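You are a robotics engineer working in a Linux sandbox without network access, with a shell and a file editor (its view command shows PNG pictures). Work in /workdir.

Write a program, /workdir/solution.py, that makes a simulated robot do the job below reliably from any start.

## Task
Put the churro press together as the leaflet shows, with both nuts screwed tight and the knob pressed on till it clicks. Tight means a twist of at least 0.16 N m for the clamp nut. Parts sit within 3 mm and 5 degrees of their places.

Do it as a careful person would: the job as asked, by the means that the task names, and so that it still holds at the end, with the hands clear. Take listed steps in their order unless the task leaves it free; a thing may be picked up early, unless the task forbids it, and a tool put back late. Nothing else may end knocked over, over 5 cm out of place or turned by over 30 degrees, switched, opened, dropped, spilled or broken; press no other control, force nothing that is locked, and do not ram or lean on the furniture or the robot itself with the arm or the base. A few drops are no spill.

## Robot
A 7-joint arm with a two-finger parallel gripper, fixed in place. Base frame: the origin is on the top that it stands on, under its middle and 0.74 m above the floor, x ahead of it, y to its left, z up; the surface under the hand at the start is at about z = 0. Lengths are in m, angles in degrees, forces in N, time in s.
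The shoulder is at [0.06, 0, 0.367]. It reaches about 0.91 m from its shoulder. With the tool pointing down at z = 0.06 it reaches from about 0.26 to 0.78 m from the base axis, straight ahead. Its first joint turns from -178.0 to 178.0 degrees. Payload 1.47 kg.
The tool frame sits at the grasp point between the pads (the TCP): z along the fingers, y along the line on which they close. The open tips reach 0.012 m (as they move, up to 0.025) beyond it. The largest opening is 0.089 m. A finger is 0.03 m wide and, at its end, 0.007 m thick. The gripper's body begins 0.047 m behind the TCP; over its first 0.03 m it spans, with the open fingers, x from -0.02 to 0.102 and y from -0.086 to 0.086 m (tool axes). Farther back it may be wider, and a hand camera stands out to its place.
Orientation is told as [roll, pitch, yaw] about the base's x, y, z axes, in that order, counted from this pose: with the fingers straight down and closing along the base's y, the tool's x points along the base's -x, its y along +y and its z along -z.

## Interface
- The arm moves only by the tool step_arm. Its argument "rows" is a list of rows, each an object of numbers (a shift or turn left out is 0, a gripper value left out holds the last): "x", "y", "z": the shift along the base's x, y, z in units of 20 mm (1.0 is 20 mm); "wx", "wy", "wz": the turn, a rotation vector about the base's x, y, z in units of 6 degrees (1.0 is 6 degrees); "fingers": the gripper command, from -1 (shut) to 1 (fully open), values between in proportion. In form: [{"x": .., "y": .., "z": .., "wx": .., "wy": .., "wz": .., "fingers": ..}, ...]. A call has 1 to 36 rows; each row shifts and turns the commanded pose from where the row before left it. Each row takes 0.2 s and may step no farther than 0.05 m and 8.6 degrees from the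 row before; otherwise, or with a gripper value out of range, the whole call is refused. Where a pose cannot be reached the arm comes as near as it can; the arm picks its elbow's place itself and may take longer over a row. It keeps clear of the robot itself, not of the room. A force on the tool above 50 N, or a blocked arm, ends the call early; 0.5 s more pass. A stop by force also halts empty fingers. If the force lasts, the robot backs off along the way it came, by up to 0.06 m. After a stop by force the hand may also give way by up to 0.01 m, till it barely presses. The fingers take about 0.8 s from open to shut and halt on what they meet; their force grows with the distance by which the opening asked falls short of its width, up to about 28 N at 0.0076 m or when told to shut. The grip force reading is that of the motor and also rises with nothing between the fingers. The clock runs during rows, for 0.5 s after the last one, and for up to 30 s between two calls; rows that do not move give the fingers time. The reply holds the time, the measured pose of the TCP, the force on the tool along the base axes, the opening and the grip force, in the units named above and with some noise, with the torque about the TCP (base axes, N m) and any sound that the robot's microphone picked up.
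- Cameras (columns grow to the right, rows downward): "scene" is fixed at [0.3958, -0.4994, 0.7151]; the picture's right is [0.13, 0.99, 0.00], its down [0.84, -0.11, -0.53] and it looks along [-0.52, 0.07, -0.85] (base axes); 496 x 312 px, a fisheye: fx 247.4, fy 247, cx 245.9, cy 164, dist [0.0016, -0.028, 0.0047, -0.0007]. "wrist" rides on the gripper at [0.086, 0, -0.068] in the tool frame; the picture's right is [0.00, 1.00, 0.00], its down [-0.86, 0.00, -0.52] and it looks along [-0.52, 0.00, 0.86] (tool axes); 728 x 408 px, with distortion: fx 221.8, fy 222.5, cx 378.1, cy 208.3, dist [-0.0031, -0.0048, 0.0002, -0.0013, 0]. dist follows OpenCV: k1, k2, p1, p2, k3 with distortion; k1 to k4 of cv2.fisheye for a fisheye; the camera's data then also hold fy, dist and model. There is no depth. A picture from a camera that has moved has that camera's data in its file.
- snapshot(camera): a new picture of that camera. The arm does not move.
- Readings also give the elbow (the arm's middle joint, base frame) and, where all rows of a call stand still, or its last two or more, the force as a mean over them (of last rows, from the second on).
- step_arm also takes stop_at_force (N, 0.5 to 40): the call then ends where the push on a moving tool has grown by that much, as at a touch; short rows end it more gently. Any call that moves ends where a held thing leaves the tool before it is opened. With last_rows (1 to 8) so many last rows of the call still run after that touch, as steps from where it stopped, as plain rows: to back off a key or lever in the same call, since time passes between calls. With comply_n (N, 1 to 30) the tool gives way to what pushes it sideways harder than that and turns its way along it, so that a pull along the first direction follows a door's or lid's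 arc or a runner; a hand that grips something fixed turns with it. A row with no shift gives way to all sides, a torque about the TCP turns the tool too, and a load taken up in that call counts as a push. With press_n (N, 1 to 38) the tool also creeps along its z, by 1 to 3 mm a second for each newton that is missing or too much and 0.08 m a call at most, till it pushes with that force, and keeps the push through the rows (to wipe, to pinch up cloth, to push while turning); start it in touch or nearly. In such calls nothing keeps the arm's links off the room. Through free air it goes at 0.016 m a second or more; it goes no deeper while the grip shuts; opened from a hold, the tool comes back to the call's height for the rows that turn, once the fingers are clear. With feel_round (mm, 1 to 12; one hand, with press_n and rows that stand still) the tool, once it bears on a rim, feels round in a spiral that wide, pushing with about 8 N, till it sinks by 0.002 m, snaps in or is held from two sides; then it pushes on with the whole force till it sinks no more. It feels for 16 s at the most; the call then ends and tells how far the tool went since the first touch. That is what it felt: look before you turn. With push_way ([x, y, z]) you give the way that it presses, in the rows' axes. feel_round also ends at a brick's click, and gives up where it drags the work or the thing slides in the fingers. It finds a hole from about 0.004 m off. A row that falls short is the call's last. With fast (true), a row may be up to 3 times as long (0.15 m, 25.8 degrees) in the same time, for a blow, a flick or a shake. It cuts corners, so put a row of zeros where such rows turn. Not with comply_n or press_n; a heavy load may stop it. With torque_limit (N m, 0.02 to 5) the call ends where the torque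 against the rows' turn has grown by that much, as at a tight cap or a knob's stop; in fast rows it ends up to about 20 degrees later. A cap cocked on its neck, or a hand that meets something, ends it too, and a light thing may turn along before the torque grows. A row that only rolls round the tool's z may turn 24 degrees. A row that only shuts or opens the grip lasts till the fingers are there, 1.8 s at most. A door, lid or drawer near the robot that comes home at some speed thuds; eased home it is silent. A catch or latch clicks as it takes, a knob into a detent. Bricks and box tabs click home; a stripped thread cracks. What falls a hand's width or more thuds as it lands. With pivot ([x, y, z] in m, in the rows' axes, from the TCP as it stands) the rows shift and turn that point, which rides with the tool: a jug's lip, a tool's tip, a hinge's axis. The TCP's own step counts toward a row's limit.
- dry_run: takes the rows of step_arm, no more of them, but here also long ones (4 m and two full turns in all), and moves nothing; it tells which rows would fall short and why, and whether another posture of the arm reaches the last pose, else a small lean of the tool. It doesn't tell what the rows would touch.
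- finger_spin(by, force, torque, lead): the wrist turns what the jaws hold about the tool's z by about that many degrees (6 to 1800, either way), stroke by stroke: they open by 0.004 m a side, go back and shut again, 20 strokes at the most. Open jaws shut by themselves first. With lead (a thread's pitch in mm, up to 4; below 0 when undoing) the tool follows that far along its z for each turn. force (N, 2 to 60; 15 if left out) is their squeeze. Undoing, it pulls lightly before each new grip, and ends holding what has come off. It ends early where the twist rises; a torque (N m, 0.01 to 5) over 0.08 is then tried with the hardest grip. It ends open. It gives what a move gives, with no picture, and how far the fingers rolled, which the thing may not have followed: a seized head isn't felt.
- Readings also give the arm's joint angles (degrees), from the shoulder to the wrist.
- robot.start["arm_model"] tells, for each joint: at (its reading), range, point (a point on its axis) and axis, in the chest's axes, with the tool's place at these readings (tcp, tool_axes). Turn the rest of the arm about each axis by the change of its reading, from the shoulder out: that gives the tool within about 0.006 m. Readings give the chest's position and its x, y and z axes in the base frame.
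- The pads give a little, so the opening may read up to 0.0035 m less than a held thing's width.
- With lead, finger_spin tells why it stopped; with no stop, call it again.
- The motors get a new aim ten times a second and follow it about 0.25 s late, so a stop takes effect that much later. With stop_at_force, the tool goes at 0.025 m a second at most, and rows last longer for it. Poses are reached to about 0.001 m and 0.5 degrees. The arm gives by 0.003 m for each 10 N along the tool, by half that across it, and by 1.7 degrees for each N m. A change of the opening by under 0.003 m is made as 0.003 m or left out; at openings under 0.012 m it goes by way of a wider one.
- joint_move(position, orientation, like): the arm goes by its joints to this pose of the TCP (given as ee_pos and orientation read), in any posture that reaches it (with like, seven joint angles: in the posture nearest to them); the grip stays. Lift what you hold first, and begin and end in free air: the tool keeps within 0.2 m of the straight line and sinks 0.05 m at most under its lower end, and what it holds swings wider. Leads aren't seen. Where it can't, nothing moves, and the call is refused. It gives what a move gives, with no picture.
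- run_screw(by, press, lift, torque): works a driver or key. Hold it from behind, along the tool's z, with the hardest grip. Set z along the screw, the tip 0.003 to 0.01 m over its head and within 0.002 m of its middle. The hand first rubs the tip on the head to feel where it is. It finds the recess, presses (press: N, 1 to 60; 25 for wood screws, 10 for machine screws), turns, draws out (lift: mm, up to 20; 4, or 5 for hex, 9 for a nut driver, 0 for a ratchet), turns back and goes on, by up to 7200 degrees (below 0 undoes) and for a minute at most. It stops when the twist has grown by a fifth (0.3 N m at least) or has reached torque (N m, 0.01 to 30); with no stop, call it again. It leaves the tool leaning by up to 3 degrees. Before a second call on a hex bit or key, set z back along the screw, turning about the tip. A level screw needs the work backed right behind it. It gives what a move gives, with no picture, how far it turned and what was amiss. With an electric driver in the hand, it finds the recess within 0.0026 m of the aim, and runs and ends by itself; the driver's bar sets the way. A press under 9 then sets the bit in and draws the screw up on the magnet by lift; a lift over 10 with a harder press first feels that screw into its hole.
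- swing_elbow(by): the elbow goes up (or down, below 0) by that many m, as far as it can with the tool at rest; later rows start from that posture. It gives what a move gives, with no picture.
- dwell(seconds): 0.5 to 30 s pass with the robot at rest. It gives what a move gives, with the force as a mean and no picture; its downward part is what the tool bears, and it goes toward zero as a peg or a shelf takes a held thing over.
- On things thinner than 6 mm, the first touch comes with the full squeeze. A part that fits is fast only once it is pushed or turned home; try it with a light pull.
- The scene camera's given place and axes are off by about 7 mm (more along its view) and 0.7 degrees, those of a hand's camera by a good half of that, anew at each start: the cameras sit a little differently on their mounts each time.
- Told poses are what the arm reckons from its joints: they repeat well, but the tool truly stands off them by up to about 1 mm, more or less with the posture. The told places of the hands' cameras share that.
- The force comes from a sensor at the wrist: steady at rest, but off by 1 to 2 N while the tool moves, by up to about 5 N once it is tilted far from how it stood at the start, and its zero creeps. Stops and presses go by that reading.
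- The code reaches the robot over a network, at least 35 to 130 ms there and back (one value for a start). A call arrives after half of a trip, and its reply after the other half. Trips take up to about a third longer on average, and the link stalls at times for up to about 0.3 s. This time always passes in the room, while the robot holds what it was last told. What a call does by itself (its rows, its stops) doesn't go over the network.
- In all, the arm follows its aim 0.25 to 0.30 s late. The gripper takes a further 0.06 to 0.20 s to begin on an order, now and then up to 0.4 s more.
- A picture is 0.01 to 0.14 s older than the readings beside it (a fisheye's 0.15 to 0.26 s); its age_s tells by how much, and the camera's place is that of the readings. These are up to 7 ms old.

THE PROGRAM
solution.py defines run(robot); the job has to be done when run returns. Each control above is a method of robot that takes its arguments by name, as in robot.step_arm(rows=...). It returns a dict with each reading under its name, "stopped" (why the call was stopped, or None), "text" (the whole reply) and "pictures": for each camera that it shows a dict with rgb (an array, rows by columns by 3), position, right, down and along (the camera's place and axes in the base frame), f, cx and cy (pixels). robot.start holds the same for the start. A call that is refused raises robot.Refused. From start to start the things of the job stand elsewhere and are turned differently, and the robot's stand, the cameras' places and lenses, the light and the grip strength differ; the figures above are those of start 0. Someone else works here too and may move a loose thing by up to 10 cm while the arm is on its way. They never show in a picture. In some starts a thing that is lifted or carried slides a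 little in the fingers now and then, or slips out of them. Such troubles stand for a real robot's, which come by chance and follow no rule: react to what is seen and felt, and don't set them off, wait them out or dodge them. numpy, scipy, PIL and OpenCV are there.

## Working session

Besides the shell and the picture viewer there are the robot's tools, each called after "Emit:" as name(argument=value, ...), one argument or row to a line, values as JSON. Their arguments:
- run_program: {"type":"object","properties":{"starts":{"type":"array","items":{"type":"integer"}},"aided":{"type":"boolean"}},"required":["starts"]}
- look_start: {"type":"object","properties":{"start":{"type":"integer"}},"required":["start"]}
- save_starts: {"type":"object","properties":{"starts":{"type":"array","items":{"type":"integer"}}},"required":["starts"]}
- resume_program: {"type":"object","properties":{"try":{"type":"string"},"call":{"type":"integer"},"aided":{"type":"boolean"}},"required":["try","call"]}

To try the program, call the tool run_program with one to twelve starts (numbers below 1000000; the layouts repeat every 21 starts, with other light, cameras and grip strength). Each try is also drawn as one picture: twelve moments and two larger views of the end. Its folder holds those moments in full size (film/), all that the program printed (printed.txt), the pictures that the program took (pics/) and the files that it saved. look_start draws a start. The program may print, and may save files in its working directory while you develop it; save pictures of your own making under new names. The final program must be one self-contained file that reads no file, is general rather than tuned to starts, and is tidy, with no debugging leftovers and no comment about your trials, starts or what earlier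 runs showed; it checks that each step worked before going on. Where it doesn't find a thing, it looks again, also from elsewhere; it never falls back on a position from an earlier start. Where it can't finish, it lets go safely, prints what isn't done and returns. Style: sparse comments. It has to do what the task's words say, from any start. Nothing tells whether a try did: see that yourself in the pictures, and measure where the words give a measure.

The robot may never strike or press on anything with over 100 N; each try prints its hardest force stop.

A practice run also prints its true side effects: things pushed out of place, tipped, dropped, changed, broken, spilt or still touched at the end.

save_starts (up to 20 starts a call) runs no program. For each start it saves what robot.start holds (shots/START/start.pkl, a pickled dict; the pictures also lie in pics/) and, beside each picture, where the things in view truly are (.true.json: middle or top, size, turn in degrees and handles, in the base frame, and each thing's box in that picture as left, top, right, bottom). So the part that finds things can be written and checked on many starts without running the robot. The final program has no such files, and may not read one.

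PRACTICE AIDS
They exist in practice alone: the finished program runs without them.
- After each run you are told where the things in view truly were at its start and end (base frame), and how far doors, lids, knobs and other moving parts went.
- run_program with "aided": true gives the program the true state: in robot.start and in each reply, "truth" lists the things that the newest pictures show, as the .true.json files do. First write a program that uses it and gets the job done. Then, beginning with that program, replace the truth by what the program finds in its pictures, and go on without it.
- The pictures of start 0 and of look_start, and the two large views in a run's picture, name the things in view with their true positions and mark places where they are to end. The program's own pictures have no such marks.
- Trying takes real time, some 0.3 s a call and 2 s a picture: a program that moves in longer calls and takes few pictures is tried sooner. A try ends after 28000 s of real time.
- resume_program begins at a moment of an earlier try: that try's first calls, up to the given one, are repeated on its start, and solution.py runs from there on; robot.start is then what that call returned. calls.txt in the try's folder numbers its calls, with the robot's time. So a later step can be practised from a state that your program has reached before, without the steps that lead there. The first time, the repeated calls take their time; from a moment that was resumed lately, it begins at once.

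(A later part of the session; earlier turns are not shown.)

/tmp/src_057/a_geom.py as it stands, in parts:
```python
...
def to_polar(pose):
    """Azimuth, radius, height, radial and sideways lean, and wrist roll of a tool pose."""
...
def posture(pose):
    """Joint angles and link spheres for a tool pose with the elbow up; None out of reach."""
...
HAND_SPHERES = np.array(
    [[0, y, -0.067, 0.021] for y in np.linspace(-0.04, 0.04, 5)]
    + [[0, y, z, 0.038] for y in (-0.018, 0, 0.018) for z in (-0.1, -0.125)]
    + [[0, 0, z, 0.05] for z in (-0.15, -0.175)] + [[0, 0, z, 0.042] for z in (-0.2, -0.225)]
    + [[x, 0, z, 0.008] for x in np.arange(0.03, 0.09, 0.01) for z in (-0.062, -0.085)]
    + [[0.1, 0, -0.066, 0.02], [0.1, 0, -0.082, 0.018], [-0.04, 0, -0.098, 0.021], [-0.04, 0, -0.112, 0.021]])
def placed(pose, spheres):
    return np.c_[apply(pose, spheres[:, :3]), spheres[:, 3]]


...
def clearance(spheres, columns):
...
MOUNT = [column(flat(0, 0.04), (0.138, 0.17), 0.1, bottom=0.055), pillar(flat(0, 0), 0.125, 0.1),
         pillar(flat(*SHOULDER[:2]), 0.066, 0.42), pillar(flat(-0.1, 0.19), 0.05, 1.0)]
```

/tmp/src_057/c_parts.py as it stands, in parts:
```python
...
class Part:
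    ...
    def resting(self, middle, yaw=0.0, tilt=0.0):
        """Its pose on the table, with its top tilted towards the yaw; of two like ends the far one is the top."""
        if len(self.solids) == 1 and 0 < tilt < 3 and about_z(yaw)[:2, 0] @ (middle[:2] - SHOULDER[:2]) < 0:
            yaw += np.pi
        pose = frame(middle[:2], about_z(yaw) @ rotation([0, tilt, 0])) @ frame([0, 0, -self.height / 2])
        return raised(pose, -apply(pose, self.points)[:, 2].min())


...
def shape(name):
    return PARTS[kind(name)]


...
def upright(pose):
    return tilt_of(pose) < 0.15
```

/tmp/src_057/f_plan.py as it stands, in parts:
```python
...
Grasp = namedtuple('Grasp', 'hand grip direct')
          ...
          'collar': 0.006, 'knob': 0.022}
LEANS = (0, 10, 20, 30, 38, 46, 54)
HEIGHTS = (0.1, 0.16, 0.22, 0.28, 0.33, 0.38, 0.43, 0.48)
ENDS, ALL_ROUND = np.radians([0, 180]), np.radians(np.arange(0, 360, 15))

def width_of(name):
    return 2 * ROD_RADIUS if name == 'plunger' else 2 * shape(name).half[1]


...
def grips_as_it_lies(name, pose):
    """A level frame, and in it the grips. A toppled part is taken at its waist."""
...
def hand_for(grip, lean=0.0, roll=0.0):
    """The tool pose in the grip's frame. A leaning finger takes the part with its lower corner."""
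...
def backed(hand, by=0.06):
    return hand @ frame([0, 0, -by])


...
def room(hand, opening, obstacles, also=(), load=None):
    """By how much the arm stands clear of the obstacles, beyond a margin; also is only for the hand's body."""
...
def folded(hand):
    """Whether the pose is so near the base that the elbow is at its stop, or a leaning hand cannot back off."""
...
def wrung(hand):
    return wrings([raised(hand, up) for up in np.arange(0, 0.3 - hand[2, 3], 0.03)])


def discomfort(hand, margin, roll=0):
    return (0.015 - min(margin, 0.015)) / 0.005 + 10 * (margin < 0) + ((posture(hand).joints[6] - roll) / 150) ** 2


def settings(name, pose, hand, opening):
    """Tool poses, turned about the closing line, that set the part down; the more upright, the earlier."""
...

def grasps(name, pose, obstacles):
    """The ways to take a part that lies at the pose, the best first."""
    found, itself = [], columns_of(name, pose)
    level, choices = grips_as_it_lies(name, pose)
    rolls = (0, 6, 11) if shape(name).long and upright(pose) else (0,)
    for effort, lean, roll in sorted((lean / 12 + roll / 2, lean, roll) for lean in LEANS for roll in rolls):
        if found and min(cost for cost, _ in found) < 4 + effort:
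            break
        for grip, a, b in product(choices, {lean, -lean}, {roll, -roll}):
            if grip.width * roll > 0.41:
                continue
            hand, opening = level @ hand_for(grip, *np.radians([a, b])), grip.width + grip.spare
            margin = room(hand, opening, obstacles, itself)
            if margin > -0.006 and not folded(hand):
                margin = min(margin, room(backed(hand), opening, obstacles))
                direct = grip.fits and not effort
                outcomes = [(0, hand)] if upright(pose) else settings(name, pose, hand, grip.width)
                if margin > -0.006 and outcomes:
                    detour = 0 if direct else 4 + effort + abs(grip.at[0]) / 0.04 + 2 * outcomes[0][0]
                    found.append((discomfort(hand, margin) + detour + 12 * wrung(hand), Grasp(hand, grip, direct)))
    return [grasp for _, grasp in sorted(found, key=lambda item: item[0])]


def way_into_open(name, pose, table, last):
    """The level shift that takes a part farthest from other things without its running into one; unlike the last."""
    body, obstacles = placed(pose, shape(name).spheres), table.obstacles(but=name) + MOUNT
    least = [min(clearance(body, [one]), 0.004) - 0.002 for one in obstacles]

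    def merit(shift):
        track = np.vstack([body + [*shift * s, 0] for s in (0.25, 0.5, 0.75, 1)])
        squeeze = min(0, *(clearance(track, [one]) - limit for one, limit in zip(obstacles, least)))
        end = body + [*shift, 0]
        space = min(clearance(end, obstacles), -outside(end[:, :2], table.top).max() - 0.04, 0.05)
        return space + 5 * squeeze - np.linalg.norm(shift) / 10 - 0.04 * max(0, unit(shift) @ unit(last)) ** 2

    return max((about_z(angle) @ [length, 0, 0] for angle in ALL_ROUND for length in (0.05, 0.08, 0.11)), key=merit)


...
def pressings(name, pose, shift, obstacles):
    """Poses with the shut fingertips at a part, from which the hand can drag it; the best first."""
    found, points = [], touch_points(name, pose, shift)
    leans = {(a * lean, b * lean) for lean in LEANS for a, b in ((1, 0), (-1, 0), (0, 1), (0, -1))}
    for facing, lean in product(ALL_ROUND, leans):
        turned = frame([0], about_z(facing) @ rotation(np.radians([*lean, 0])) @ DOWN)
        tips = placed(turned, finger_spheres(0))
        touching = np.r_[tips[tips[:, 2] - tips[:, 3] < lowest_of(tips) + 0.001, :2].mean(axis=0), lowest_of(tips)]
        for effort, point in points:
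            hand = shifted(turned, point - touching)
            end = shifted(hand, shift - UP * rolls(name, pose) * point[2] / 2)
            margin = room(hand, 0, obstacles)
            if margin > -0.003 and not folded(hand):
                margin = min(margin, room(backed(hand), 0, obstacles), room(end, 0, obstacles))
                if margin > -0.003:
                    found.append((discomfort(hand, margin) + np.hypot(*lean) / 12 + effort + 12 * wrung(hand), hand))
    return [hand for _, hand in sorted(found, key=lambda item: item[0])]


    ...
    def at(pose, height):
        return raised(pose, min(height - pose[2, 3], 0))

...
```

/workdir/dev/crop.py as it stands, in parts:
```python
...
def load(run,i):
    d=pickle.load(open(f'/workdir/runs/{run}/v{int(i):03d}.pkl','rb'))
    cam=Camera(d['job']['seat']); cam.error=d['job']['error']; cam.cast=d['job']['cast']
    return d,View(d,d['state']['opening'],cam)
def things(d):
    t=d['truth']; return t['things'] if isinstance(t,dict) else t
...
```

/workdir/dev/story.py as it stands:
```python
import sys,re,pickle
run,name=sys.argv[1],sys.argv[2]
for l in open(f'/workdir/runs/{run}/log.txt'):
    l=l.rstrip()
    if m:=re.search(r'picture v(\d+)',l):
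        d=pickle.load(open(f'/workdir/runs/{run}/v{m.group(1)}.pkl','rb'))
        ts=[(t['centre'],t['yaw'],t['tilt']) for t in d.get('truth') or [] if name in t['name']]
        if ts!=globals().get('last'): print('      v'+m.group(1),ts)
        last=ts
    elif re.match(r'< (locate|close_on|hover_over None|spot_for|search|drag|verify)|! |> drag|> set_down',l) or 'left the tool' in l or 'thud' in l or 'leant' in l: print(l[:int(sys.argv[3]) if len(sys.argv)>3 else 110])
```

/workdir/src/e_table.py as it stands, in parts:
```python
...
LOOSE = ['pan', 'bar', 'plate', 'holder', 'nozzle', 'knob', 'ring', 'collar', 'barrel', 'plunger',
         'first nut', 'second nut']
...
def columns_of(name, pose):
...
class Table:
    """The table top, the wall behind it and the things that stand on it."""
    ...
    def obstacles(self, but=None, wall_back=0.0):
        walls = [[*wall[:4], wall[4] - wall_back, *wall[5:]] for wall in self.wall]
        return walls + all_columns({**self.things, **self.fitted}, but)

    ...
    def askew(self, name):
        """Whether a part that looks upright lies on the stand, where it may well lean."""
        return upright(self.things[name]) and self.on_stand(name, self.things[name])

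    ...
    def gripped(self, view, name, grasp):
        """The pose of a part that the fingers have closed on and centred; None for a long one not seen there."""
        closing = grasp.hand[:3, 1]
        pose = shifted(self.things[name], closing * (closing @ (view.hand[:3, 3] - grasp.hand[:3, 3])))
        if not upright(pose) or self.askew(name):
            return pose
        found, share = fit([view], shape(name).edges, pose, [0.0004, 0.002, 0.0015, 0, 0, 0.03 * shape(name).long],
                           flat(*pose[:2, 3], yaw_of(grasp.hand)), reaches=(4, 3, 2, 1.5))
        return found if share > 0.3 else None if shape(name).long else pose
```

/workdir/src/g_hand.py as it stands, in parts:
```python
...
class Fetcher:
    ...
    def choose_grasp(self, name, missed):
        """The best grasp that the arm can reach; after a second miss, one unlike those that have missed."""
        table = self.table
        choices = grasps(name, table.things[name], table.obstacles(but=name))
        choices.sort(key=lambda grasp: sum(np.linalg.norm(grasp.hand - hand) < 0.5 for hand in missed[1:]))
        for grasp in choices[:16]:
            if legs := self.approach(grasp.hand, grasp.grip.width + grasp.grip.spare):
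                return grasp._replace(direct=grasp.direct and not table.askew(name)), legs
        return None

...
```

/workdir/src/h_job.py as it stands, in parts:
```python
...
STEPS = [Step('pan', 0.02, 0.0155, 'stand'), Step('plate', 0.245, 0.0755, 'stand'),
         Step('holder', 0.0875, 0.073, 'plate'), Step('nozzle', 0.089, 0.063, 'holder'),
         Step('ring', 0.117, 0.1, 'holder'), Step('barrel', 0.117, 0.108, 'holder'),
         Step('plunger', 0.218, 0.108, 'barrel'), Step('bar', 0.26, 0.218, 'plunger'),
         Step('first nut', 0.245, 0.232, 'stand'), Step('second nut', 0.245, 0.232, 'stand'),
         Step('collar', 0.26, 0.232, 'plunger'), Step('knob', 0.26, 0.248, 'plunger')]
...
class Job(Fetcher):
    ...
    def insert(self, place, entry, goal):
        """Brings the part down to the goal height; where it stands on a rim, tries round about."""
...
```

```bash
cd /workdir; for s in 335 329 320; do grep "^EST\|^N \|^G " runs/060_start$s/log.txt | sed -e 's/would fall short: row [0-9]* (row/NO/; s/the arm would meet the robot.s body; //; s/ and 0.0 deg.*//; s/every row is in reach/OK/; s/\.  */ /g' | awk 'NR<=32' | cut -c1-190; done
```

```text
EST <170.0 50.0 0.0 h76.0 t0.0> [0.173, 0.049, 0.006]
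N 12 0.350935697555542
G 12.5 <195.6 47.0 32.5 h-104.0 t149.5> (0, -0.0228) 0.0 0.0083 30 6 m 0.0000 fing 0.014 body 0.012 arm 0.140 [ 31 18 0 166 -39 28 -7.] 19 NO 19: short by 0.028 m
G 13.1 <197.0 43.4 33.1 h-104.0 t157.3> (0, -0.0228) 0.0 0.0083 20 11 m 0.0052 fing 0.019 body 0.017 arm 0.158 [ 19 14 0 171 -36 19 -22.] 18 NO 18: short by 0.012 m
G 13.5 <197.9 46.5 33.6 h-104.0 t148.2> (0, -0.0228) 0.0 0.0083 30 11 m 0.0076 fing 0.021 body 0.020 arm 0.151 [ 30 18 0 165 -30 29 -19.] 19 NO 19: short by 0.007 m
G 14.2 <197.0 43.4 33.1 h76.0 t157.3> (0, -0.0228) 3.1 0.0083 -20 -11 m 0.0052 fing 0.019 body 0.017 arm 0.158 [ 19 14 0 171 -36 19 158.] 24 NO 24: short by 0.011 m
G 14.6 <197.9 46.5 33.6 h76.0 t148.2> (0, -0.0228) 3.1 0.0083 -30 -11 m 0.0076 fing 0.021 body 0.020 arm 0.151 [ 30 18 0 165 -30 29 161.] 25 NO 25: short by 0.008 m
G 21.3 <192.9 47.7 31.0 h-104.0 t150.0> (0, -0.0228) 0.0 0.0083 30 0 m -0.0088 fing 0.007 body 0.003 arm 0.126 [ 33 18 0 167 -50 27 8.] 23 NO 23: short by 0.049 m
G 21.4 <193.6 50.3 30.8 h-104.0 t142.0> (0, -0.0228) 0.0 0.0083 38 0 m -0.0063 fing 0.009 body 0.006 arm 0.114 [ 41 22 0 162 -39 35 4.] 24 NO 24: short by 0.055 m
G 22.2 <194.8 44.0 32.0 h-104.0 t159.2> (0, -0.0228) 0.0 0.0083 20 6 m -0.0028 fing 0.012 body 0.009 arm 0.149 [ 18 15 0 171 -55 17 -4.] 18 NO 18: short by 0.028 m
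G 23.8 <196.3 49.6 32.3 h-104.0 t141.6> (0, -0.0228) 0.0 0.0083 38 6 m -0.0032 fing 0.016 body 0.014 arm 0.128 [ 38 22 0 161 -32 36 -7.] 24 NO 24: short by 0.029 m
G 24.8 <196.6 42.4 31.7 h-104.0 t165.2> (0, -0.0228) 0.0 0.0083 10 11 m 0.0028 fing 0.016 body 0.015 arm 0.156 [  5 14 0 174 -49 8 -23.] 17 NO 17: short by 0.014 m
G 25.9 <196.6 42.4 31.7 h76.0 t165.2> (0, -0.0228) 3.1 0.0083 -10 -11 m 0.0028 fing 0.016 body 0.015 arm 0.156 [  5 14 0 174 -49 8 157.] 23 NO 23: short by 0.015 m
G 26.1 <198.5 49.1 33.4 h-104.0 t140.7> (0, -0.0228) 0.0 0.0083 38 11 m -0.0020 fing 0.022 body 0.021 arm 0.140 [ 36 23 0 159 -27 38 -16.] 20 NO 20: short by 0.008 m
N 12 0.34807801246643066
G 14.7 <191.9 46.5 33.6 h-104.0 t148.2> (0, -0.0228) 0.0 0.0083 30 11 m 0.0016 fing 0.015 body 0.014 arm 0.147 [ 30 18 0 165 -30 29 -18.] 19 NO 19: short by 0.02 m
G 15.8 <191.9 46.5 33.6 h76.0 t148.2> (0, -0.0228) 3.1 0.0083 -30 -11 m 0.0016 fing 0.015 body 0.014 arm 0.147 [ 30 18 0 165 -30 29 162.] 25 NO 25: short by 0.02 m
G 23.4 <188.8 44.0 32.0 h-104.0 t159.2> (0, -0.0228) 0.0 0.0083 20 6 m -0.0088 fing 0.006 body 0.003 arm 0.146 [ 18 14 0 172 -56 17 -2.] 18 NO 18: short by 0.046 m
G 23.7 <189.6 47.0 32.5 h-104.0 t149.5> (0, -0.0228) 0.0 0.0083 30 6 m -0.0060 fing 0.008 body 0.006 arm 0.136 [ 32 17 0 167 -39 27 -6.] 19 NO 19: short by 0.036 m
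G 24.0 <190.3 49.6 32.3 h-104.0 t141.6> (0, -0.0228) 0.0 0.0083 38 6 m -0.0040 fing 0.010 body 0.008 arm 0.124 [ 39 22 0 161 -32 36 -7.] 24 NO 24: short by 0.041 m
G 24.0 <190.6 42.4 31.7 h-104.0 t165.2> (0, -0.0228) 0.0 0.0083 10 11 m -0.0032 fing 0.010 body 0.009 arm 0.155 [  4 15 0 174 -54 8 -19.] 17 NO 17: short by 0.025 m
G 24.3 <191.0 43.4 33.1 h-104.0 t157.3> (0, -0.0228) 0.0 0.0083 20 11 m -0.0008 fing 0.013 body 0.011 arm 0.156 [ 19 14 0 171 -37 18 -21.] 18 NO 18: short by 0.02 m
G 25.1 <190.6 42.4 31.7 h76.0 t165.2> (0, -0.0228) 3.1 0.0083 -10 -11 m -0.0032 fing 0.010 body 0.009 arm 0.155 [  4 15 0 174 -54 8 161.] 23 NO 23: short by 0.021 m
G 25.4 <191.0 43.4 33.1 h76.0 t157.3> (0, -0.0228) 3.1 0.0083 -20 -11 m -0.0008 fing 0.013 body 0.011 arm 0.156 [ 19 14 0 171 -37 18 159.] 24 NO 24: short by 0.02 m
G 26.1 <192.5 49.1 33.4 h-104.0 t140.7> (0, -0.0228) 0.0 0.0083 38 11 m -0.0020 fing 0.016 body 0.015 arm 0.136 [ 37 22 0 160 -27 37 -16.] 24 NO 24: short by 0.021 m
G 38.7 <191.0 43.1 33.1 h-104.0 t157.3> (0, -0.0228) 0.0 0.0083 -20 11 m -0.0119 fing 0.004 body 0.000 arm 0.103 [-43 28 0 176 -67 -13 -53.] 18 would fall short: row 14, 15, 16, 17, 18 (row 
G 39.3 <191.0 43.1 33.1 h76.0 t157.3> (0, -0.0228) 3.1 0.0083 20 -11 m -0.0119 fing 0.004 body 0.000 arm 0.103 [-43 28 0 176 -67 -13 127.] 25 would fall short: row 21, 22, 23, 24, 25 (row 21
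EST <196.0 144.0 0.0 h88.0 t0.0> [0.199, 0.141, 0.006]
N 32 0.4607529640197754
G 5.5 <218.8 143.2 26.8 h-92.0 t180.0> (0, -0.0228) 0.0 0.0083 0 0 m 0.0078 fing 0.026 body 0.020 arm 0.134 [ 42 20 0 175 0 -15 -46.] 19 NO 19: short by 0.022 m
G 6.2 <218.8 143.2 26.8 h88.0 t180.0> (0, -0.0228) 3.1 0.0083 0 0 m 0.0078 fing 0.026 body 0.020 arm 0.134 [ 42 20 0 175 0 -15 134.] 23 NO 23: short by 0.022 m
G 11.4 <221.5 143.3 32.0 h-92.0 t159.2> (0, -0.0228) 0.0 0.0083 20 6 m 0.0013 fing 0.034 body 0.030 arm 0.155 [ 44 18 0 160 -26 23 -19.] 22 OK
G 12.2 <221.5 143.3 32.0 h88.0 t159.2> (0, -0.0228) 3.1 0.0083 -20 -6 m 0.0031 fing 0.034 body 0.030 arm 0.155 [ 44 18 0 160 -26 23 161.] 25 OK
G 13.1 <223.6 142.1 31.7 h-92.0 t165.2> (0, -0.0228) 0.0 0.0083 10 11 m 0.0015 fing 0.041 body 0.038 arm 0.157 [ 41 16 0 164 0 14 -48.] 21 OK
G 13.8 <223.6 142.1 31.7 h88.0 t165.2> (0, -0.0228) 3.1 0.0083 -10 -11 m 0.0015 fing 0.041 body 0.038 arm 0.157 [ 41 16 0 164 0 14 132.] 25 OK
G 18.2 <218.8 142.2 29.1 h-92.0 t170.0> (0, -0.0228) 0.0 0.0083 10 0 m 0.0082 fing 0.026 body 0.020 arm 0.149 [ 33 18 0 164 -66 9 11.] 21 NO 21: short by 0.02 m
G 19.1 <218.8 143.4 30.5 h-92.0 t160.0> (0, -0.0228) 0.0 0.0083 20 0 m -0.0019 fing 0.026 body 0.021 arm 0.141 [ 45 18 0 161 -42 21 -1.] 22 NO 22: short by 0.021 m
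G 20.7 <221.4 143.1 28.4 h-92.0 t174.0> (0, -0.0228) 0.0 0.0083 0 6 m 0.0067 fing 0.034 body 0.030 arm 0.145 [ 25 19 0 169 -42 -4 -22.] 20 OK
G 20.8 <221.5 144.1 30.6 h-92.0 t168.4> (0, -0.0228) 0.0 0.0083 -10 6 m 0.0105 fing 0.033 body 0.029 arm 0.135 [ 15 23 0 172 -43 -17 -31.] 21 OK
G 21.7 <221.5 144.1 30.6 h88.0 t168.4> (0, -0.0228) 3.1 0.0083 10 -6 m 0.0105 fing 0.033 body 0.029 arm 0.135 [ 15 23 0 172 -43 -17 149.] 24 OK
G 21.8 <221.4 142.1 30.6 h-92.0 t168.4> (0, -0.0228) 0.0 0.0083 10 6 m 0.0055 fing 0.034 body 0.030 arm 0.153 [ 37 16 0 166 -26 9 -25.] 21 OK
G 21.8 <221.4 143.1 28.4 h88.0 t174.0> (0, -0.0228) 3.1 0.0083 0 -6 m 0.0067 fing 0.034 body 0.030 arm 0.145 [ 25 19 0 169 -42 -4 158.] 24 OK
G 21.9 <198.4 213.3 28.1 h-92.0 t160.0> (np.float64(0.07), 0) 0.0 0.054 20 0 m -0.0075 fing 0.004 body 0.014 arm 0.146 [ 60 21 0 154 -23 24 -6.] 21 OK
G 22.1 <216.0 143.5 32.0 h-92.0 t159.2> (0, -0.0228) 0.0 0.0083 20 -6 m -0.0020 fing 0.019 body 0.012 arm 0.131 [ 47 17 0 162 -56 21 16.] 22 NO 22: short by 0.045 m
G 22.8 <198.5 216.0 28.8 h-92.0 t150.0> (np.float64(0.07), 0) 0.0 0.054 30 0 m -0.0076 fing 0.012 body 0.025 arm 0.152 [ 64 26 0 145 -19 38 -6.] 21 OK
G 22.8 <221.4 142.1 30.6 h88.0 t168.4> (0, -0.0228) 3.1 0.0083 -10 -6 m 0.0055 fing 0.034 body 0.030 arm 0.153 [ 37 16 0 166 -26 9 155.] 24 OK
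G 24.2 <200.9 213.2 32.0 h-92.0 t159.2> (np.float64(0.07), 0) 0.0 0.054 20 6 m -0.0037 fing 0.008 body 0.020 arm 0.154 [ 58 21 0 152 -11 27 -20.] 21 OK
G 24.3 <223.5 143.0 29.5 h88.0 t169.0> (0, -0.0228) 3.1 0.0083 0 -11 m 0.0026 fing 0.041 body 0.038 arm 0.154 [ 48 18 0 164 58 10 83.] 24 OK
G 24.4 <223.8 143.2 33.1 h-92.0 t157.3> (0, -0.0228) 0.0 0.0083 20 11 m -0.0008 fing 0.041 body 0.038 arm 0.159 [ 44 19 0 158 -15 26 -32.] 22 OK
G 24.4 <223.5 143.0 29.5 h-92.0 t169.0> (0, -0.0228) 0.0 0.0083 0 11 m 0.0026 fing 0.041 body 0.038 arm 0.154 [ 48 18 0 164 58 10 -97.] 21 OK
G 25.0 <200.8 212.5 30.5 h-92.0 t168.4> (np.float64(0.07), 0) 0.0 0.054 10 6 m -0.0118 fing 0.000 body 0.013 arm 0.148 [ 56 19 0 160 -1 13 -31.] 20 NO 20: short by 0.021 m
G 25.0 <201.1 215.9 32.7 h-92.0 t149.5> (np.float64(0.07), 0) 0.0 0.054 30 6 m -0.0039 fing 0.015 body 0.030 arm 0.160 [ 62 26 0 144 -12 40 -16.] 22 OK
G 25.1 <196.0 216.1 32.7 h-92.0 t149.5> (np.float64(0.07), 0) 0.0 0.054 30 -6 m -0.0040 fing 0.009 body 0.022 arm 0.152 [ 67 25 0 147 -25 38 5.] 21 OK
G 25.3 <195.9 213.4 32.0 h-92.0 t159.2> (np.float64(0.07), 0) 0.0 0.054 20 -6 m -0.0093 fing 0.003 body 0.010 arm 0.146 [ 62 20 0 155 -35 25 9.] 21 NO 21: short by 0.015 m
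G 25.3 <200.9 213.2 32.0 h88.0 t159.2> (np.float64(0.07), 0) 3.1 0.054 -20 -6 m -0.0037 fing 0.008 body 0.020 arm 0.154 [ 58 21 0 152 -11 27 160.] 24 OK
G 25.3 <223.8 143.2 33.1 h88.0 t157.3> (0, -0.0228) 3.1 0.0083 -20 -11 m -0.0008 fing 0.041 body 0.038 arm 0.159 [ 44 19 0 158 -15 26 148.] 25 OK
G 25.7 <213.8 143.6 33.1 h-92.0 t157.3> (0, -0.0228) 0.0 0.0083 20 -11 m -0.0077 fing 0.013 body 0.004 arm 0.123 [ 50 17 0 162 -65 23 28.] 22 NO 22: short by 0.059 m
G 25.9 <200.8 212.5 30.5 h88.0 t168.4> (np.float64(0.07), 0) 3.1 0.054 -10 -6 m -0.0118 fing 0.000 body 0.013 arm 0.148 [ 56 19 0 160 -1 13 149.] 23 NO 23: short by 0.019 m
G 26.9 <224.0 146.4 33.6 h88.0 t148.2> (0, -0.0228) 3.1 0.0083 -30 -11 m -0.0040 fing 0.041 body 0.038 arm 0.155 [ 49 23 0 151 -18 38 155.] 26 OK
EST <182.0 132.0 0.0 h76.0 t0.0> [0.182, 0.129, 0.006]
N 38 0.4571530818939209
G 8.9 <204.9 129.7 31.0 h-104.0 t150.0> (0, -0.0228) 0.0 0.0083 30 0 m 0.0032 fing 0.019 body 0.015 arm 0.136 [ 50 21 0 157 -25 32 -2.] 22 NO 22: short by 0.031 m
G 9.6 <206.5 124.9 30.6 h-104.0 t168.4> (0, -0.0228) 0.0 0.0083 10 6 m 0.0064 fing 0.022 body 0.018 arm 0.150 [ 36 15 0 171 -17 6 -23.] 19 NO 19: short by 0.014 m
G 9.8 <206.8 126.0 32.0 h-104.0 t159.2> (0, -0.0228) 0.0 0.0083 20 6 m 0.0092 fing 0.024 body 0.021 arm 0.154 [ 42 17 0 164 -18 20 -17.] 21 NO 21: short by 0.009 m
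G 10.1 <207.6 129.0 32.5 h-104.0 t149.5> (0, -0.0228) 0.0 0.0083 30 6 m 0.0120 fing 0.026 body 0.024 arm 0.150 [ 47 21 0 156 -17 34 -14.] 22 NO 22: short by 0.004 m
G 10.7 <206.5 124.9 30.6 h76.0 t168.4> (0, -0.0228) 3.1 0.0083 -10 -6 m 0.0064 fing 0.022 body 0.018 arm 0.150 [ 36 15 0 171 -17 6 157.] 26 NO 26: short by 0.013 m
G 11.2 <209.0 125.4 33.1 h-104.0 t157.3> (0, -0.0228) 0.0 0.0083 20 11 m 0.0172 fing 0.031 body 0.029 arm 0.158 [ 41 17 0 162 -7 24 -30.] 21 OK
G 11.2 <199.4 201.9 28.8 h-104.0 t150.0> (np.float64(0.07), 0) 0.0 0.054 30 0 m 0.0002 fing 0.012 body 0.025 arm 0.152 [ 60 26 0 146 -13 38 -4.] 21 OK
G 12.1 <209.9 128.5 33.6 h-104.0 t148.2> (0, -0.0228) 0.0 0.0083 30 11 m 0.0146 fing 0.033 body 0.032 arm 0.156 [ 45 22 0 154 -11 36 -23.] 22 OK
G 12.2 <209.0 125.4 33.1 h76.0 t157.3> (0, -0.0228) 3.1 0.0083 -20 -11 m 0.0172 fing 0.031 body 0.029 arm 0.158 [ 41 17 0 162 -7 24 150.] 27 OK
G 13.1 <209.9 128.5 33.6 h76.0 t148.2> (0, -0.0228) 3.1 0.0083 -30 -11 m 0.0196 fing 0.033 body 0.032 arm 0.156 [ 45 22 0 154 -11 36 157.] 28 OK
G 13.6 <201.9 201.3 32.7 h-104.0 t149.5> (np.float64(0.07), 0) 0.0 0.054 30 6 m 0.0032 fing 0.015 body 0.030 arm 0.160 [ 57 25 0 145 -7 40 -14.] 21 OK
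G 13.8 <210.5 131.1 33.4 h76.0 t140.7> (0, -0.0228) 3.1 0.0083 -38 -11 m 0.0212 fing 0.034 body 0.033 arm 0.152 [ 48 27 0 147 -12 45 160.] 29 OK
G 18.7 <204.2 126.7 30.5 h-104.0 t160.0> (0, -0.0228) 0.0 0.0083 20 0 m -0.0001 fing 0.016 body 0.012 arm 0.142 [ 43 17 0 165 -35 19 2.] 20 NO 20: short by 0.032 m
G 21.1 <205.6 132.3 30.8 h-104.0 t142.0> (0, -0.0228) 0.0 0.0083 38 0 m -0.0048 fing 0.021 body 0.018 arm 0.135 [ 53 26 0 150 -21 42 -2.] 23 NO 23: short by 0.033 m
G 21.3 <206.6 125.9 28.4 h-104.0 t174.0> (0, -0.0228) 0.0 0.0083 0 6 m 0.0038 fing 0.020 body 0.016 arm 0.142 [ 27 18 0 175 -24 -10 -26.] 19 NO 19: short by 0.021 m
G 22.0 <198.8 199.2 28.1 h-104.0 t160.0> (np.float64(0.07), 0) 0.0 0.054 20 0 m -0.0079 fing 0.004 body 0.014 arm 0.147 [ 57 21 0 155 -16 24 -3.] 19 OK
G 22.3 <206.6 125.9 28.4 h76.0 t174.0> (0, -0.0228) 3.1 0.0083 0 -6 m 0.0038 fing 0.020 body 0.016 arm 0.142 [ 27 18 0 175 -24 -10 154.] 25 NO 25: short by 0.021 m
G 22.5 <208.6 124.4 31.7 h-104.0 t165.2> (0, -0.0228) 0.0 0.0083 10 11 m 0.0147 fing 0.028 body 0.027 arm 0.154 [ 42 15 0 168 17 12 -52.] 20 OK
G 23.1 <208.6 124.4 31.7 h76.0 t165.2> (0, -0.0228) 3.1 0.0083 -10 -11 m 0.0147 fing 0.028 body 0.027 arm 0.154 [ 42 15 0 168 17 12 128.] 26 OK
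G 23.3 <200.0 204.2 28.8 h-104.0 t142.0> (np.float64(0.07), 0) 0.0 0.054 38 0 m -0.0068 fing 0.016 body 0.034 arm 0.158 [ 62 31 0 139 -12 48 -3.] 21 OK
G 23.4 <209.1 126.3 31.7 h-104.0 t165.2> (0, -0.0228) 0.0 0.0083 -10 11 m 0.0096 fing 0.024 body 0.022 arm 0.134 [  5 24 0 173 -53 -16 -19.] 20 NO 20: short by 0.005 m
G 23.5 <201.5 127.3 32.0 h-104.0 t159.2> (0, -0.0228) 0.0 0.0083 20 -6 m -0.0089 fing 0.009 body 0.003 arm 0.131 [ 45 16 0 165 -49 20 19.] 20 NO 20: short by 0.05 m
G 23.5 <202.2 130.4 32.5 h-104.0 t149.5> (0, -0.0228) 0.0 0.0083 30 -6 m -0.0052 fing 0.012 body 0.007 arm 0.126 [ 53 20 0 158 -32 32 10.] 22 NO 22: short by 0.054 m
G 23.8 <202.8 133.0 32.3 h-104.0 t141.6> (0, -0.0228) 0.0 0.0083 38 -6 m -0.0032 fing 0.014 body 0.010 arm 0.126 [ 56 25 0 151 -25 42 7.] 23 NO 23: short by 0.057 m
G 23.8 <208.3 131.6 32.3 h-104.0 t141.6> (0, -0.0228) 0.0 0.0083 38 6 m -0.0032 fing 0.028 body 0.026 arm 0.146 [ 51 26 0 149 -16 43 -12.] 23 OK
G 24.1 <201.2 198.6 32.0 h-104.0 t159.2> (np.float64(0.07), 0) 0.0 0.054 20 6 m -0.0036 fing 0.008 body 0.020 arm 0.154 [ 55 20 0 154 -4 26 -18.] 20 OK
G 24.6 <209.1 126.3 31.7 h76.0 t165.2> (0, -0.0228) 3.1 0.0083 10 -11 m 0.0096 fing 0.024 body 0.022 arm 0.134 [  5 24 0 173 -53 -16 161.] 26 NO 26: short by 0.005 m
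G 24.9 <196.9 202.5 32.7 h-104.0 t149.5> (np.float64(0.07), 0) 0.0 0.054 30 -6 m -0.0030 fing 0.009 body 0.022 arm 0.152 [ 63 25 0 147 -19 38 7.] 21 OK
G 25.0 <200.9 198.0 30.5 h-104.0 t168.4> (np.float64(0.07), 0) 0.0 0.054 10 6 m -0.0120 fing 0.000 body 0.014 arm 0.148 [ 56 18 0 162 10 12 -31.] 18 NO 18: short by 0.02 m
G 25.3 <201.2 198.6 32.0 h76.0 t159.2> (np.float64(0.07), 0) 3.1 0.054 -20 -6 m -0.0036 fing 0.008 body 0.020 arm 0.154 [ 55 20 0 154 -4 26 162.] 26 OK
```

```bash
cd /workdir; for r in 042_start224 051_start266 054_start287 056_start308 048_start251 059_start314; do echo == $r; awk '/> hover_over plate/{f=1} f&&/> drag plate/{g=1} g&&/step_ (1[0-9] 3|[0-9]* 5 \[0)/{print} /< take/{if(f)exit}' runs/$r/log.txt | cut -c1-250 | head -6; python3 dev/story.py $r plate 110 | awk '/< verify/{n++} n==1' | head -12; done
```

```text
== 042_start224
   #90 step_ 19 3 t 163.4 [0.1978, 0.107, 0.0399] [-0.1, -19.9, -178.1] F [0.4, -0.2, 0.7] M [-0.02, 0.02, -0.01] op 0.0 22.0 J [26, 12, 8, 169, 30, 18, 2] ["stop 13: FORCE lies on the row's line, as far along as the tool got"]
   #91 step_ 10 5 [0, 0, -1] t 165.9 [0.1851, 0.0586, 0.0399] [-0.2, -19.9, -178.0] F [0.5, 1.5, 5.5] M [-0.02, 0.04, 0.03] op 0.0 22.7 J [21, 10, 4, 174, 29, 15, -6] 
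< verify True
> drag plate
< drag None
< hover_over None
      v016 [([0.192, 0.112, 0.006], -91.0, 0)]
< locate <192.9 111.9 0.0 h89.5 t0.0>
      v018 [([0.193, 0.112, 0.007], -90.0, 1)]
< close_on True <-0.3 20.8 34.5 h-0.2 t169.1>
> set_down
< spot_for_held (<45.0 362.4 30.0 h-145.4 t169.1> ((<220.4 111.7 74.5 h89.5 t169.0> <220.4 111.7 104.5 h89.5 t
      v019 [([0.059, 0.34, 0.006], 35.0, 0)]
< locate <59.4 340.7 0.0 h-145.4 t0.0>
== 051_start266
   #137 step_ 19 3 t 232.4 [0.1948, 0.1041, 0.0399] [-0.1, -20.1, 179.8] F [0.0, 0.3, 1.0] M [-0.04, -0.02, 0.02] op 0.0 20.5 J [17, 12, 15, 170, 27, 17, 6] ["stop 14: FORCE lies on the row's line, as far along as the tool got"]
   #138 step_ 10 5 [0, 0, -1] t 235.0 [0.1827, 0.0566, 0.0399] [-0.2, -20.0, 179.9] F [0.4, 2.7, 4.4] M [0.03, -0.05, 0.03] op 0.0 19.8 J [11, 10, 11, 175, 24, 14, -2] 
< verify True
> drag plate
< drag None
< hover_over None
      v026 [([0.193, 0.117, 0.006], -90.0, 0)]
< hover_over None
< locate <193.1 117.7 0.0 h90.0 t0.0>
      v029 [([0.193, 0.118, 0.008], -90.0, 4)]
< close_on True <-0.3 -22.4 28.6 h-179.9 t174.0>
> set_down
< spot_for_held (<45.8 360.8 26.1 h33.4 t174.0> ((<218.5 117.7 73.4 h-90.0 t174.0> <218.5 117.7 102.3 h-90.0 t
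      v030 [([0.06, 0.341, 0.006], 34.0, 0)]
== 054_start287
   #139 step_ 19 3 t 258.3 [0.1918, 0.104, 0.0398] [-0.1, -20.0, 179.8] F [0.2, -0.1, 0.5] M [0.0, 0.12, 0.02] op 0.0 22.3 J [27, 12, 8, 170, 34, 17, 1] ["stop 14: FORCE lies on the row's line, as far along as the tool got"]
   #140 step_ 10 5 [0, 0, -1] t 261.0 [0.1797, 0.0563, 0.0401] [-0.3, -19.9, 179.9] F [0.9, 2.8, 3.9] M [0.04, 0.08, 0.03] op 0.0 22.5 J [21, 10, 4, 175, 33, 15, -8] 
   #160 step_ 19 3 t 295.8 [0.1786, 0.0572, 0.0399] [0.0, -20.2, -179.7] F [0.1, -0.2, 1.0] M [0.02, 0.09, 0.01] op 0.0 22.0 J [24, 10, 3, 175, 33, 15, -7] ["stop 14: FORCE lies on the row's line, as far along as the tool got"]
   #161 step_ 10 5 [0, 0, -1] t 298.3 [0.1982, 0.0897, 0.0401] [0.0, -20.2, -179.7] F [0.9, 0.2, 0.7] M [0.07, 0.08, 0.0] op 0.0 22.5 J [27, 12, 4, 170, 31, 18, -1] ['stops so far: 1, the hardest at 50 N', 'stop 10: the force on the tool passed its l
< verify True
> drag plate
< drag None
< hover_over None
> drag plate
< drag None
< hover_over None
      v026 [([0.201, 0.128, 0.006], -90.0, 0)]
< locate <200.8 127.2 0.0 h90.4 t0.0>
< close_on True <-0.9 -23.2 25.7 h179.9 t179.8>
      v029 [([0.267, -0.135, 0.271], 83.0, 1)]
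      v030 [([0.268, -0.135, 0.218], 83.0, 1)]
== 056_start308
   #87 step_ 19 3 t 172.9 [0.1932, 0.1072, 0.04] [0.2, -20.1, 179.9] F [-0.2, -0.3, 1.4] M [-0.03, 0.08, 0.02] op 0.0 22.2 J [21, 12, 13, 170, 29, 17, 5] ["stop 15: FORCE lies on the row's line, as far along as the tool got"]
   #88 step_ 10 5 [0, 0, -1] 15 t 175.6 [0.1813, 0.0594, 0.0399] [0.1, -19.9, 179.9] F [0.8, 2.5, 4.8] M [0.04, 0.02, 0.02] op 0.0 22.1 J [16, 10, 9, 175, 28, 14, -3] 
< verify True
> drag plate
< drag None
< hover_over None
      v016 [([0.195, 0.12, 0.006], -90.0, 0)]
< hover_over None
< locate <194.3 119.9 0.0 h89.4 t0.0>
      v019 [([0.194, 0.12, 0.008], -90.0, 3)]
< close_on True <-0.3 -21.3 29.3 h-179.9 t174.1>
> set_down
< spot_for_held (<46.7 360.2 27.0 h32.5 t174.1> ((<219.7 119.6 102.3 h-90.6 t174.0> <219.7 119.6 131.1 h-90.6 
      v020 [([0.06, 0.34, 0.006], 33.0, 0)]
== 048_start251
   #145 step_ 19 3 t 246.2 [0.1748, 0.0867, 0.04] [0.1, -19.8, 180.0] F [-0.3, -1.1, 1.1] M [0.07, -0.04, -0.04] op 0.0 21.9 J [30, 11, 6, 173, 41, 16, -5] ["stop 14: FORCE lies on the row's line, as far along as the tool got"]
   #146 step_ 10 5 [0, 0, -1] t 248.8 [0.2227, 0.0998, 0.0398] [0.1, -20.0, 179.9] F [-2.6, -0.6, 5.6] M [0.08, -0.03, -0.05] op 0.0 20.9 J [32, 14, -2, 166, 30, 21, 0] 
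< verify True
< locate <172.4 48.6 0.0 h74.8 t0.0>
      v018 [([0.173, 0.049, 0.008], -105.0, 3)]
   #94 step_ 6 t 173.3 [0.2193, 0.0442, 0.0567] [-12.6, -29.3, -99.2] F [-0.4, -0.9, 0.1] M [0.11, -0.06, -0.0
! close_on Failed the part slipped out of the fingers
! take Failed the part slipped out of the fingers
      v019 [([0.171, 0.049, 0.006], -104.0, 0)]
< search True
> drag plate
< drag None
< hover_over None
      v026 [([0.194, 0.058, 0.006], -110.0, 0)]
== 059_start314
< verify True
< locate <173.8 47.0 0.0 h74.7 t0.0>
      v043 [([0.174, 0.048, 0.01], -105.0, 8)]
< close_on False <-0.4 26.6 30.1 h0.0 t179.6>
      v044 [([0.174, 0.048, 0.006], -104.0, 0)]
< locate <175.0 47.2 0.0 h75.2 t0.0>
< close_on False <-0.4 26.6 30.1 h0.0 t179.6>
      v046 [([0.21, 0.104, 0.006], -107.0, 0)]
< hover_over None
< locate <210.3 103.8 0.0 h73.3 t0.0>
< close_on True <-69.4 0.0 22.6 h-179.9 t179.9>
> set_down
```

```bash
cd /workdir; python3 - <<'E'
def sub(f,a,b):
    s=open(f).read(); assert s.count(a)==1,(f,a,s.count(a)); open(f,'w').write(s.replace(a,b))
s=open('src/f_plan.py').read()
a=s.index("def grasps("); b=s.index("def way_into_open(")
s=s[:a]+'''def grasps(name, pose, obstacles):
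    """The ways to take a part that lies at the pose, the best first."""
    found, itself = [], columns_of(name, pose)
    level, choices = grips_as_it_lies(name, pose)
    rolls = signed(ROLLS) if shape(name).long and upright(pose) else [0]
    for grip, lean, roll in product(choices, signed(LEANS), rolls):
        if grip.width * abs(roll) > 0.41:
            continue
        hand, opening = level @ hand_for(grip, *np.radians([lean, roll])), grip.width + grip.spare
        margin = room(hand, opening, obstacles, itself)
        if margin > -0.006 and not folded(hand):
            margin = min(margin, room(backed(hand), opening, obstacles))
            outcomes = [(0, hand)] if upright(pose) else settings(name, pose, hand, grip.width)
            if margin > -0.006 and outcomes:
                direct, effort = grip.fits and lean == roll == 0, abs(lean) / 12 + abs(roll) / 2
                detour = 0 if direct else 4 + effort + abs(grip.at[0]) / 0.04 + 2 * outcomes[0][0]
                found.append((discomfort(hand, margin) + detour + 12 * wrung(hand), Grasp(hand, grip, direct)))
    return [grasp for _, grasp in sorted(found, key=lambda item: item[0])]


'''+s[b:]
open('src/f_plan.py','w').write(s)
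sub('src/f_plan.py',"LEANS = (0, 10, 20, 30, 38, 46, 54)\n","LEANS, ROLLS = (0, 10, 20, 30, 38, 46, 54), (0, 6, 11, 17)\n")
sub('src/f_plan.py','''def width_of(name):''','''def signed(values):
    return sorted({sign * value for value in values for sign in (1, -1)}, key=abs)


def width_of(name):''')
sub('src/f_plan.py','''    leans = {(a * lean, b * lean) for lean in LEANS for a, b in ((1, 0), (-1, 0), (0, 1), (0, -1))}
''','''    leans = {pair for lean in signed(LEANS) for pair in ((lean, 0), (0, lean))}
''')
sub('src/f_plan.py','''                    found.append((discomfort(hand, margin) + np.hypot(*lean) / 12 + effort + 12 * wrung(hand), hand))
''','''                    jerky = max(0, 25 - abs(posture(hand).joints[5])) / 3 + 12 * wrung(hand)  # with the wrist straight
                    found.append((discomfort(hand, margin) + np.hypot(*lean) / 12 + effort + jerky, hand))
''')
sub('src/g_hand.py',"for grasp in choices[:16]:","for grasp in choices[:40]:")
sub('src/e_table.py',"        if not upright(pose) or self.askew(name):\n            return pose\n        found, share","        if not upright(pose) or self.askew(name) or abs(closing[2]) > 0.15:  # slanted pads tip it\n            return pose\n        found, share")
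E
grep -n "rolls" src/*.py; cat > /tmp/tt.py <<'E'
import sys,copy,time
sys.path.insert(0,'/workdir/dev')
from crop import *
d,v=load('059_start335',28)
t=Table(); t.__dict__.update(copy.deepcopy(d['job']['table']))
for n,p in list(t.things.items()):
    if n in LOOSE:
        t0=time.time(); G=grasps(n,p,t.obstacles(but=n)); print(n,len(G),round(time.time()-t0,2),G[0].direct)
for n in ('holder','knob','barrel','plunger','pan'):
  for tilt in shape(n).tilts[1:] if n!='pan' else [np.pi]:
    p=shape(n).resting(np.array([0.45,-0.35,0]),1,tilt)
    t0=time.time(); G=grasps(n,p,t.obstacles(but=n)); print(n,round(tilt,1),len(G),round(time.time()-t0,2))
p=t.things['plate']
for g in grasps('plate',p,t.obstacles(but='plate'))[:20]:
    print('  ',g.hand[:3,3].round(3),np.degrees(to_polar(g.hand)[3:]).round(),round(np.degrees(np.arcsin(g.hand[2,1]))),g.grip.at,g.grip.width,posture(g.hand).joints.round(), round(clearance(placed(g.hand,HAND_SPHERES),MOUNT),4))
sh=way_into_open('plate',p,t,np.zeros(3)); print(sh); t0=time.time()
for h in pressings('plate',p,sh,t.obstacles(but='plate'))[:16]:
    print('  ',h[:3,3].round(3),np.degrees(to_polar(h)[3:]).round(),posture(h).joints.round(), round(clearance(placed(h,HAND_SPHERES),MOUNT),4))
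print(time.time()-t0)
E
python3 /tmp/tt.py
```

```text
src/f_plan.py:127:    rolls = signed(ROLLS) if shape(name).long and upright(pose) else [0]
src/f_plan.py:128:    for grip, lean, roll in product(choices, signed(LEANS), rolls):
src/f_plan.py:158:def rolls(name, pose):
src/f_plan.py:163:    """Efforts and points from which fingertips can draw a part: behind one that rolls, else on its top."""
src/f_plan.py:165:    if rolls(name, pose):
src/f_plan.py:186:            end = shifted(hand, shift - UP * rolls(name, pose) * point[2] / 2)
src/g_hand.py:175:        way_in = [hand, raised(hand, -0.6 * tips)] if rolls(name, pose) else [backed(hand, -0.02)]
bar 349 1.45 True
plate 22 0.41 False
holder 77 0.36 True
nozzle 119 0.49 True
knob 99 0.43 True
ring 124 0.56 True
collar 149 0.62 True
barrel 158 0.57 True
plunger 201 0.59 True
first nut 85 0.4 True
second nut 105 0.46 True
holder 0.8 23 0.14
holder 1.6 20 0.13
holder 3.1 152 1.0
knob 1.0 21 0.13
knob 1.7 21 0.13
knob 3.1 152 1.01
barrel 1.6 21 0.13
plunger 1.7 21 0.14
pan 3.1 37 0.24
   [0.195 0.043 0.033] [-20. -12.  60.] -11 (0, -0.0228) 0.0083 [ 19.  14.   0. 171. -37.  18. -22.] 0.0152
   [0.196 0.046 0.034] [-25. -20.  60.] -11 (0, -0.0228) 0.0083 [ 30.  18.   0. 165. -30.  29. -18.] 0.0176
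   [0.197 0.043 0.03 ] [ -15.    9. -121.] 17 (0, -0.0228) 0.0083 [ 25.  15.   0. 172.  58.  12.  70.] 0.0205
   [0.197 0.043 0.03 ] [-15.   9.  59.] -17 (0, -0.0228) 0.0083 [  25.   15.    0.  172.   58.   12. -110.] 0.0205
   [0.197 0.042 0.033] [-20.  -0.  61.] -17 (0, -0.0228) 0.0083 [ 17.  13.   0. 174.  -0.  13. -60.] 0.0231
   [0.195 0.043 0.033] [ -20.  -12. -120.] 11 (0, -0.0228) 0.0083 [ 19.  14.   0. 171. -37.  18. 158.] 0.0152
   [0.198 0.043 0.034] [-24.  -9.  62.] -17 (0, -0.0228) 0.0083 [ 20.  15.   0. 168. -19.  23. -39.] 0.0253
   [0.197 0.042 0.033] [ -20.   -0. -119.] 17 (0, -0.0228) 0.0083 [ 17.  13.   0. 174.  -0.  13. 120.] 0.0231
   [0.196 0.046 0.034] [ -25.  -20. -120.] 11 (0, -0.0228) 0.0083 [ 30.  18.   0. 165. -30.  29. 162.] 0.0176
   [0.199 0.046 0.035] [-29. -17.  62.] -17 (0, -0.0228) 0.0083 [ 28.  19.   0. 162. -22.  33. -30.] 0.027
   [0.198 0.043 0.034] [ -24.   -9. -118.] 17 (0, -0.0228) 0.0083 [ 20.  15.   0. 168. -19.  23. 141.] 0.0253
   [0.199 0.046 0.035] [ -29.  -17. -118.] 17 (0, -0.0228) 0.0083 [ 28.  19.   0. 162. -22.  33. 150.] 0.027
   [0.199 0.048 0.034] [ -33.  -24. -117.] 17 (0, -0.0228) 0.0083 [ 34.  24.   0. 157. -22.  40. 154.] 0.028
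   [0.2   0.051 0.034] [ -37.  -31. -117.] 17 (0, -0.0228) 0.0083 [ 39.  29.   0. 151. -21.  48. 157.] 0.0286
   [0.2   0.055 0.032] [ -41.  -38. -117.] 17 (0, -0.0228) 0.0083 [ 43.  35.   0. 145. -20.  56. 159.] 0.0284
   [0.193 0.044 0.032] [-16. -14.  59.] -6 (0, -0.0228) 0.0083 [ 18.  15.   0. 171. -55.  17.  -3.] 0.0072
   [0.194 0.047 0.033] [-21. -22.  58.] -6 (0, -0.0228) 0.0083 [ 31.  18.   0. 166. -39.  27.  -7.] 0.01
   [0.194 0.05  0.032] [-26. -29.  58.] -6 (0, -0.0228) 0.0083 [ 38.  22.   0. 161. -32.  36.  -7.] 0.012
   [0.195 0.042 0.032] [-15.  -3.  59.] -11 (0, -0.0228) 0.0083 [  4.  14.   0. 174. -51.   8. -21.] 0.0128
   [0.197 0.049 0.033] [-29. -27.  60.] -11 (0, -0.0228) 0.0083 [ 36.  23.   0. 159. -27.  38. -16.] 0.0192
[0.04829629 0.01294095 0.        ]
   [0.177 0.086 0.04 ] [-24.  18. -37.] [ 27.  15.   0. 166.  28.  29.  -1.] 0.0486
   [0.185 0.086 0.036] [ -25.   17. -125.] [ 26.  17.   0. 165.  27.  28.  88.] 0.0264
   [0.185 0.086 0.036] [-25.  17.  55.] [ 26.  17.   0. 165.  27.  28. -92.] 0.0264
   [0.184 0.085 0.036] [ -20.   23. -139.] [ 22.  17.   0. 166.  40.  28.  87.] 0.0262
   [0.184 0.088 0.036] [ -28.   10. -110.] [ 30.  17.   0. 164.  16.  29.  89.] 0.0262
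   [0.184 0.088 0.036] [-28.  10.  70.] [ 30.  17.   0. 164.  16.  29. -91.] 0.0262
   [0.184 0.085 0.036] [-20.  23.  41.] [ 22.  17.   0. 166.  40.  28. -93.] 0.0262
   [0.177 0.087 0.04 ] [-19.  23. -52.] [ 24.  15.   0. 168.  41.  28.  -3.] 0.0398
   [0.177 0.087 0.04 ] [-12.  28. -67.] [ 21.  14.   0. 169.  55.  28.  -5.] 0.0269
   [0.184 0.09  0.036] [-30.   3. -96.] [ 35.  17.   0. 163.   5.  29.  90.] 0.0256
   [0.184 0.083 0.036] [-13.  27.  26.] [ 19.  16.   0. 167.  54.  28. -96.] 0.0256
   [0.184 0.114 0.04 ] [-16.  25. -58.] [ 29.  16.   0. 165.  45.  30.  -1.] 0.0467
   [0.184 0.114 0.04 ] [ -9.  29. -73.] [ 27.  15.   0. 166.  59.  29.  -3.] 0.0337
   [0.182 0.092 0.036] [-30.  -4. -82.] [ 39.  17.   0. 163.  -6.  29.  90.] 0.0247
   [0.182 0.081 0.036] [-6. 29. 11.] [ 16.  16.   0. 169.  69.  28. -99.] 0.0247
   [0.187 0.084 0.034] [ -25.   28. -138.] [ 16.  22.   0. 160.  32.  37.  89.] 0.0385
3.3537566661834717
```

```bash
cd /workdir; python3 - <<'E'
def sub(f,a,b):
    s=open(f).read(); assert s.count(a)==1,(f,a,s.count(a)); open(f,'w').write(s.replace(a,b))
sub('src/f_plan.py',"""    rolls = signed(ROLLS) if shape(name).long and upright(pose) else [0]
    for grip, lean, roll in product(choices, signed(LEANS), rolls):""","""    slants = signed(ROLLS) if shape(name).long and upright(pose) else [0]
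    for grip, lean, roll in product(choices, signed(LEANS), slants):""")
E
cat > dev/t_two.py <<'E'

del STEPS[2:]
E
./build.sh dev/t_two.py
```

```text
(no output)
```

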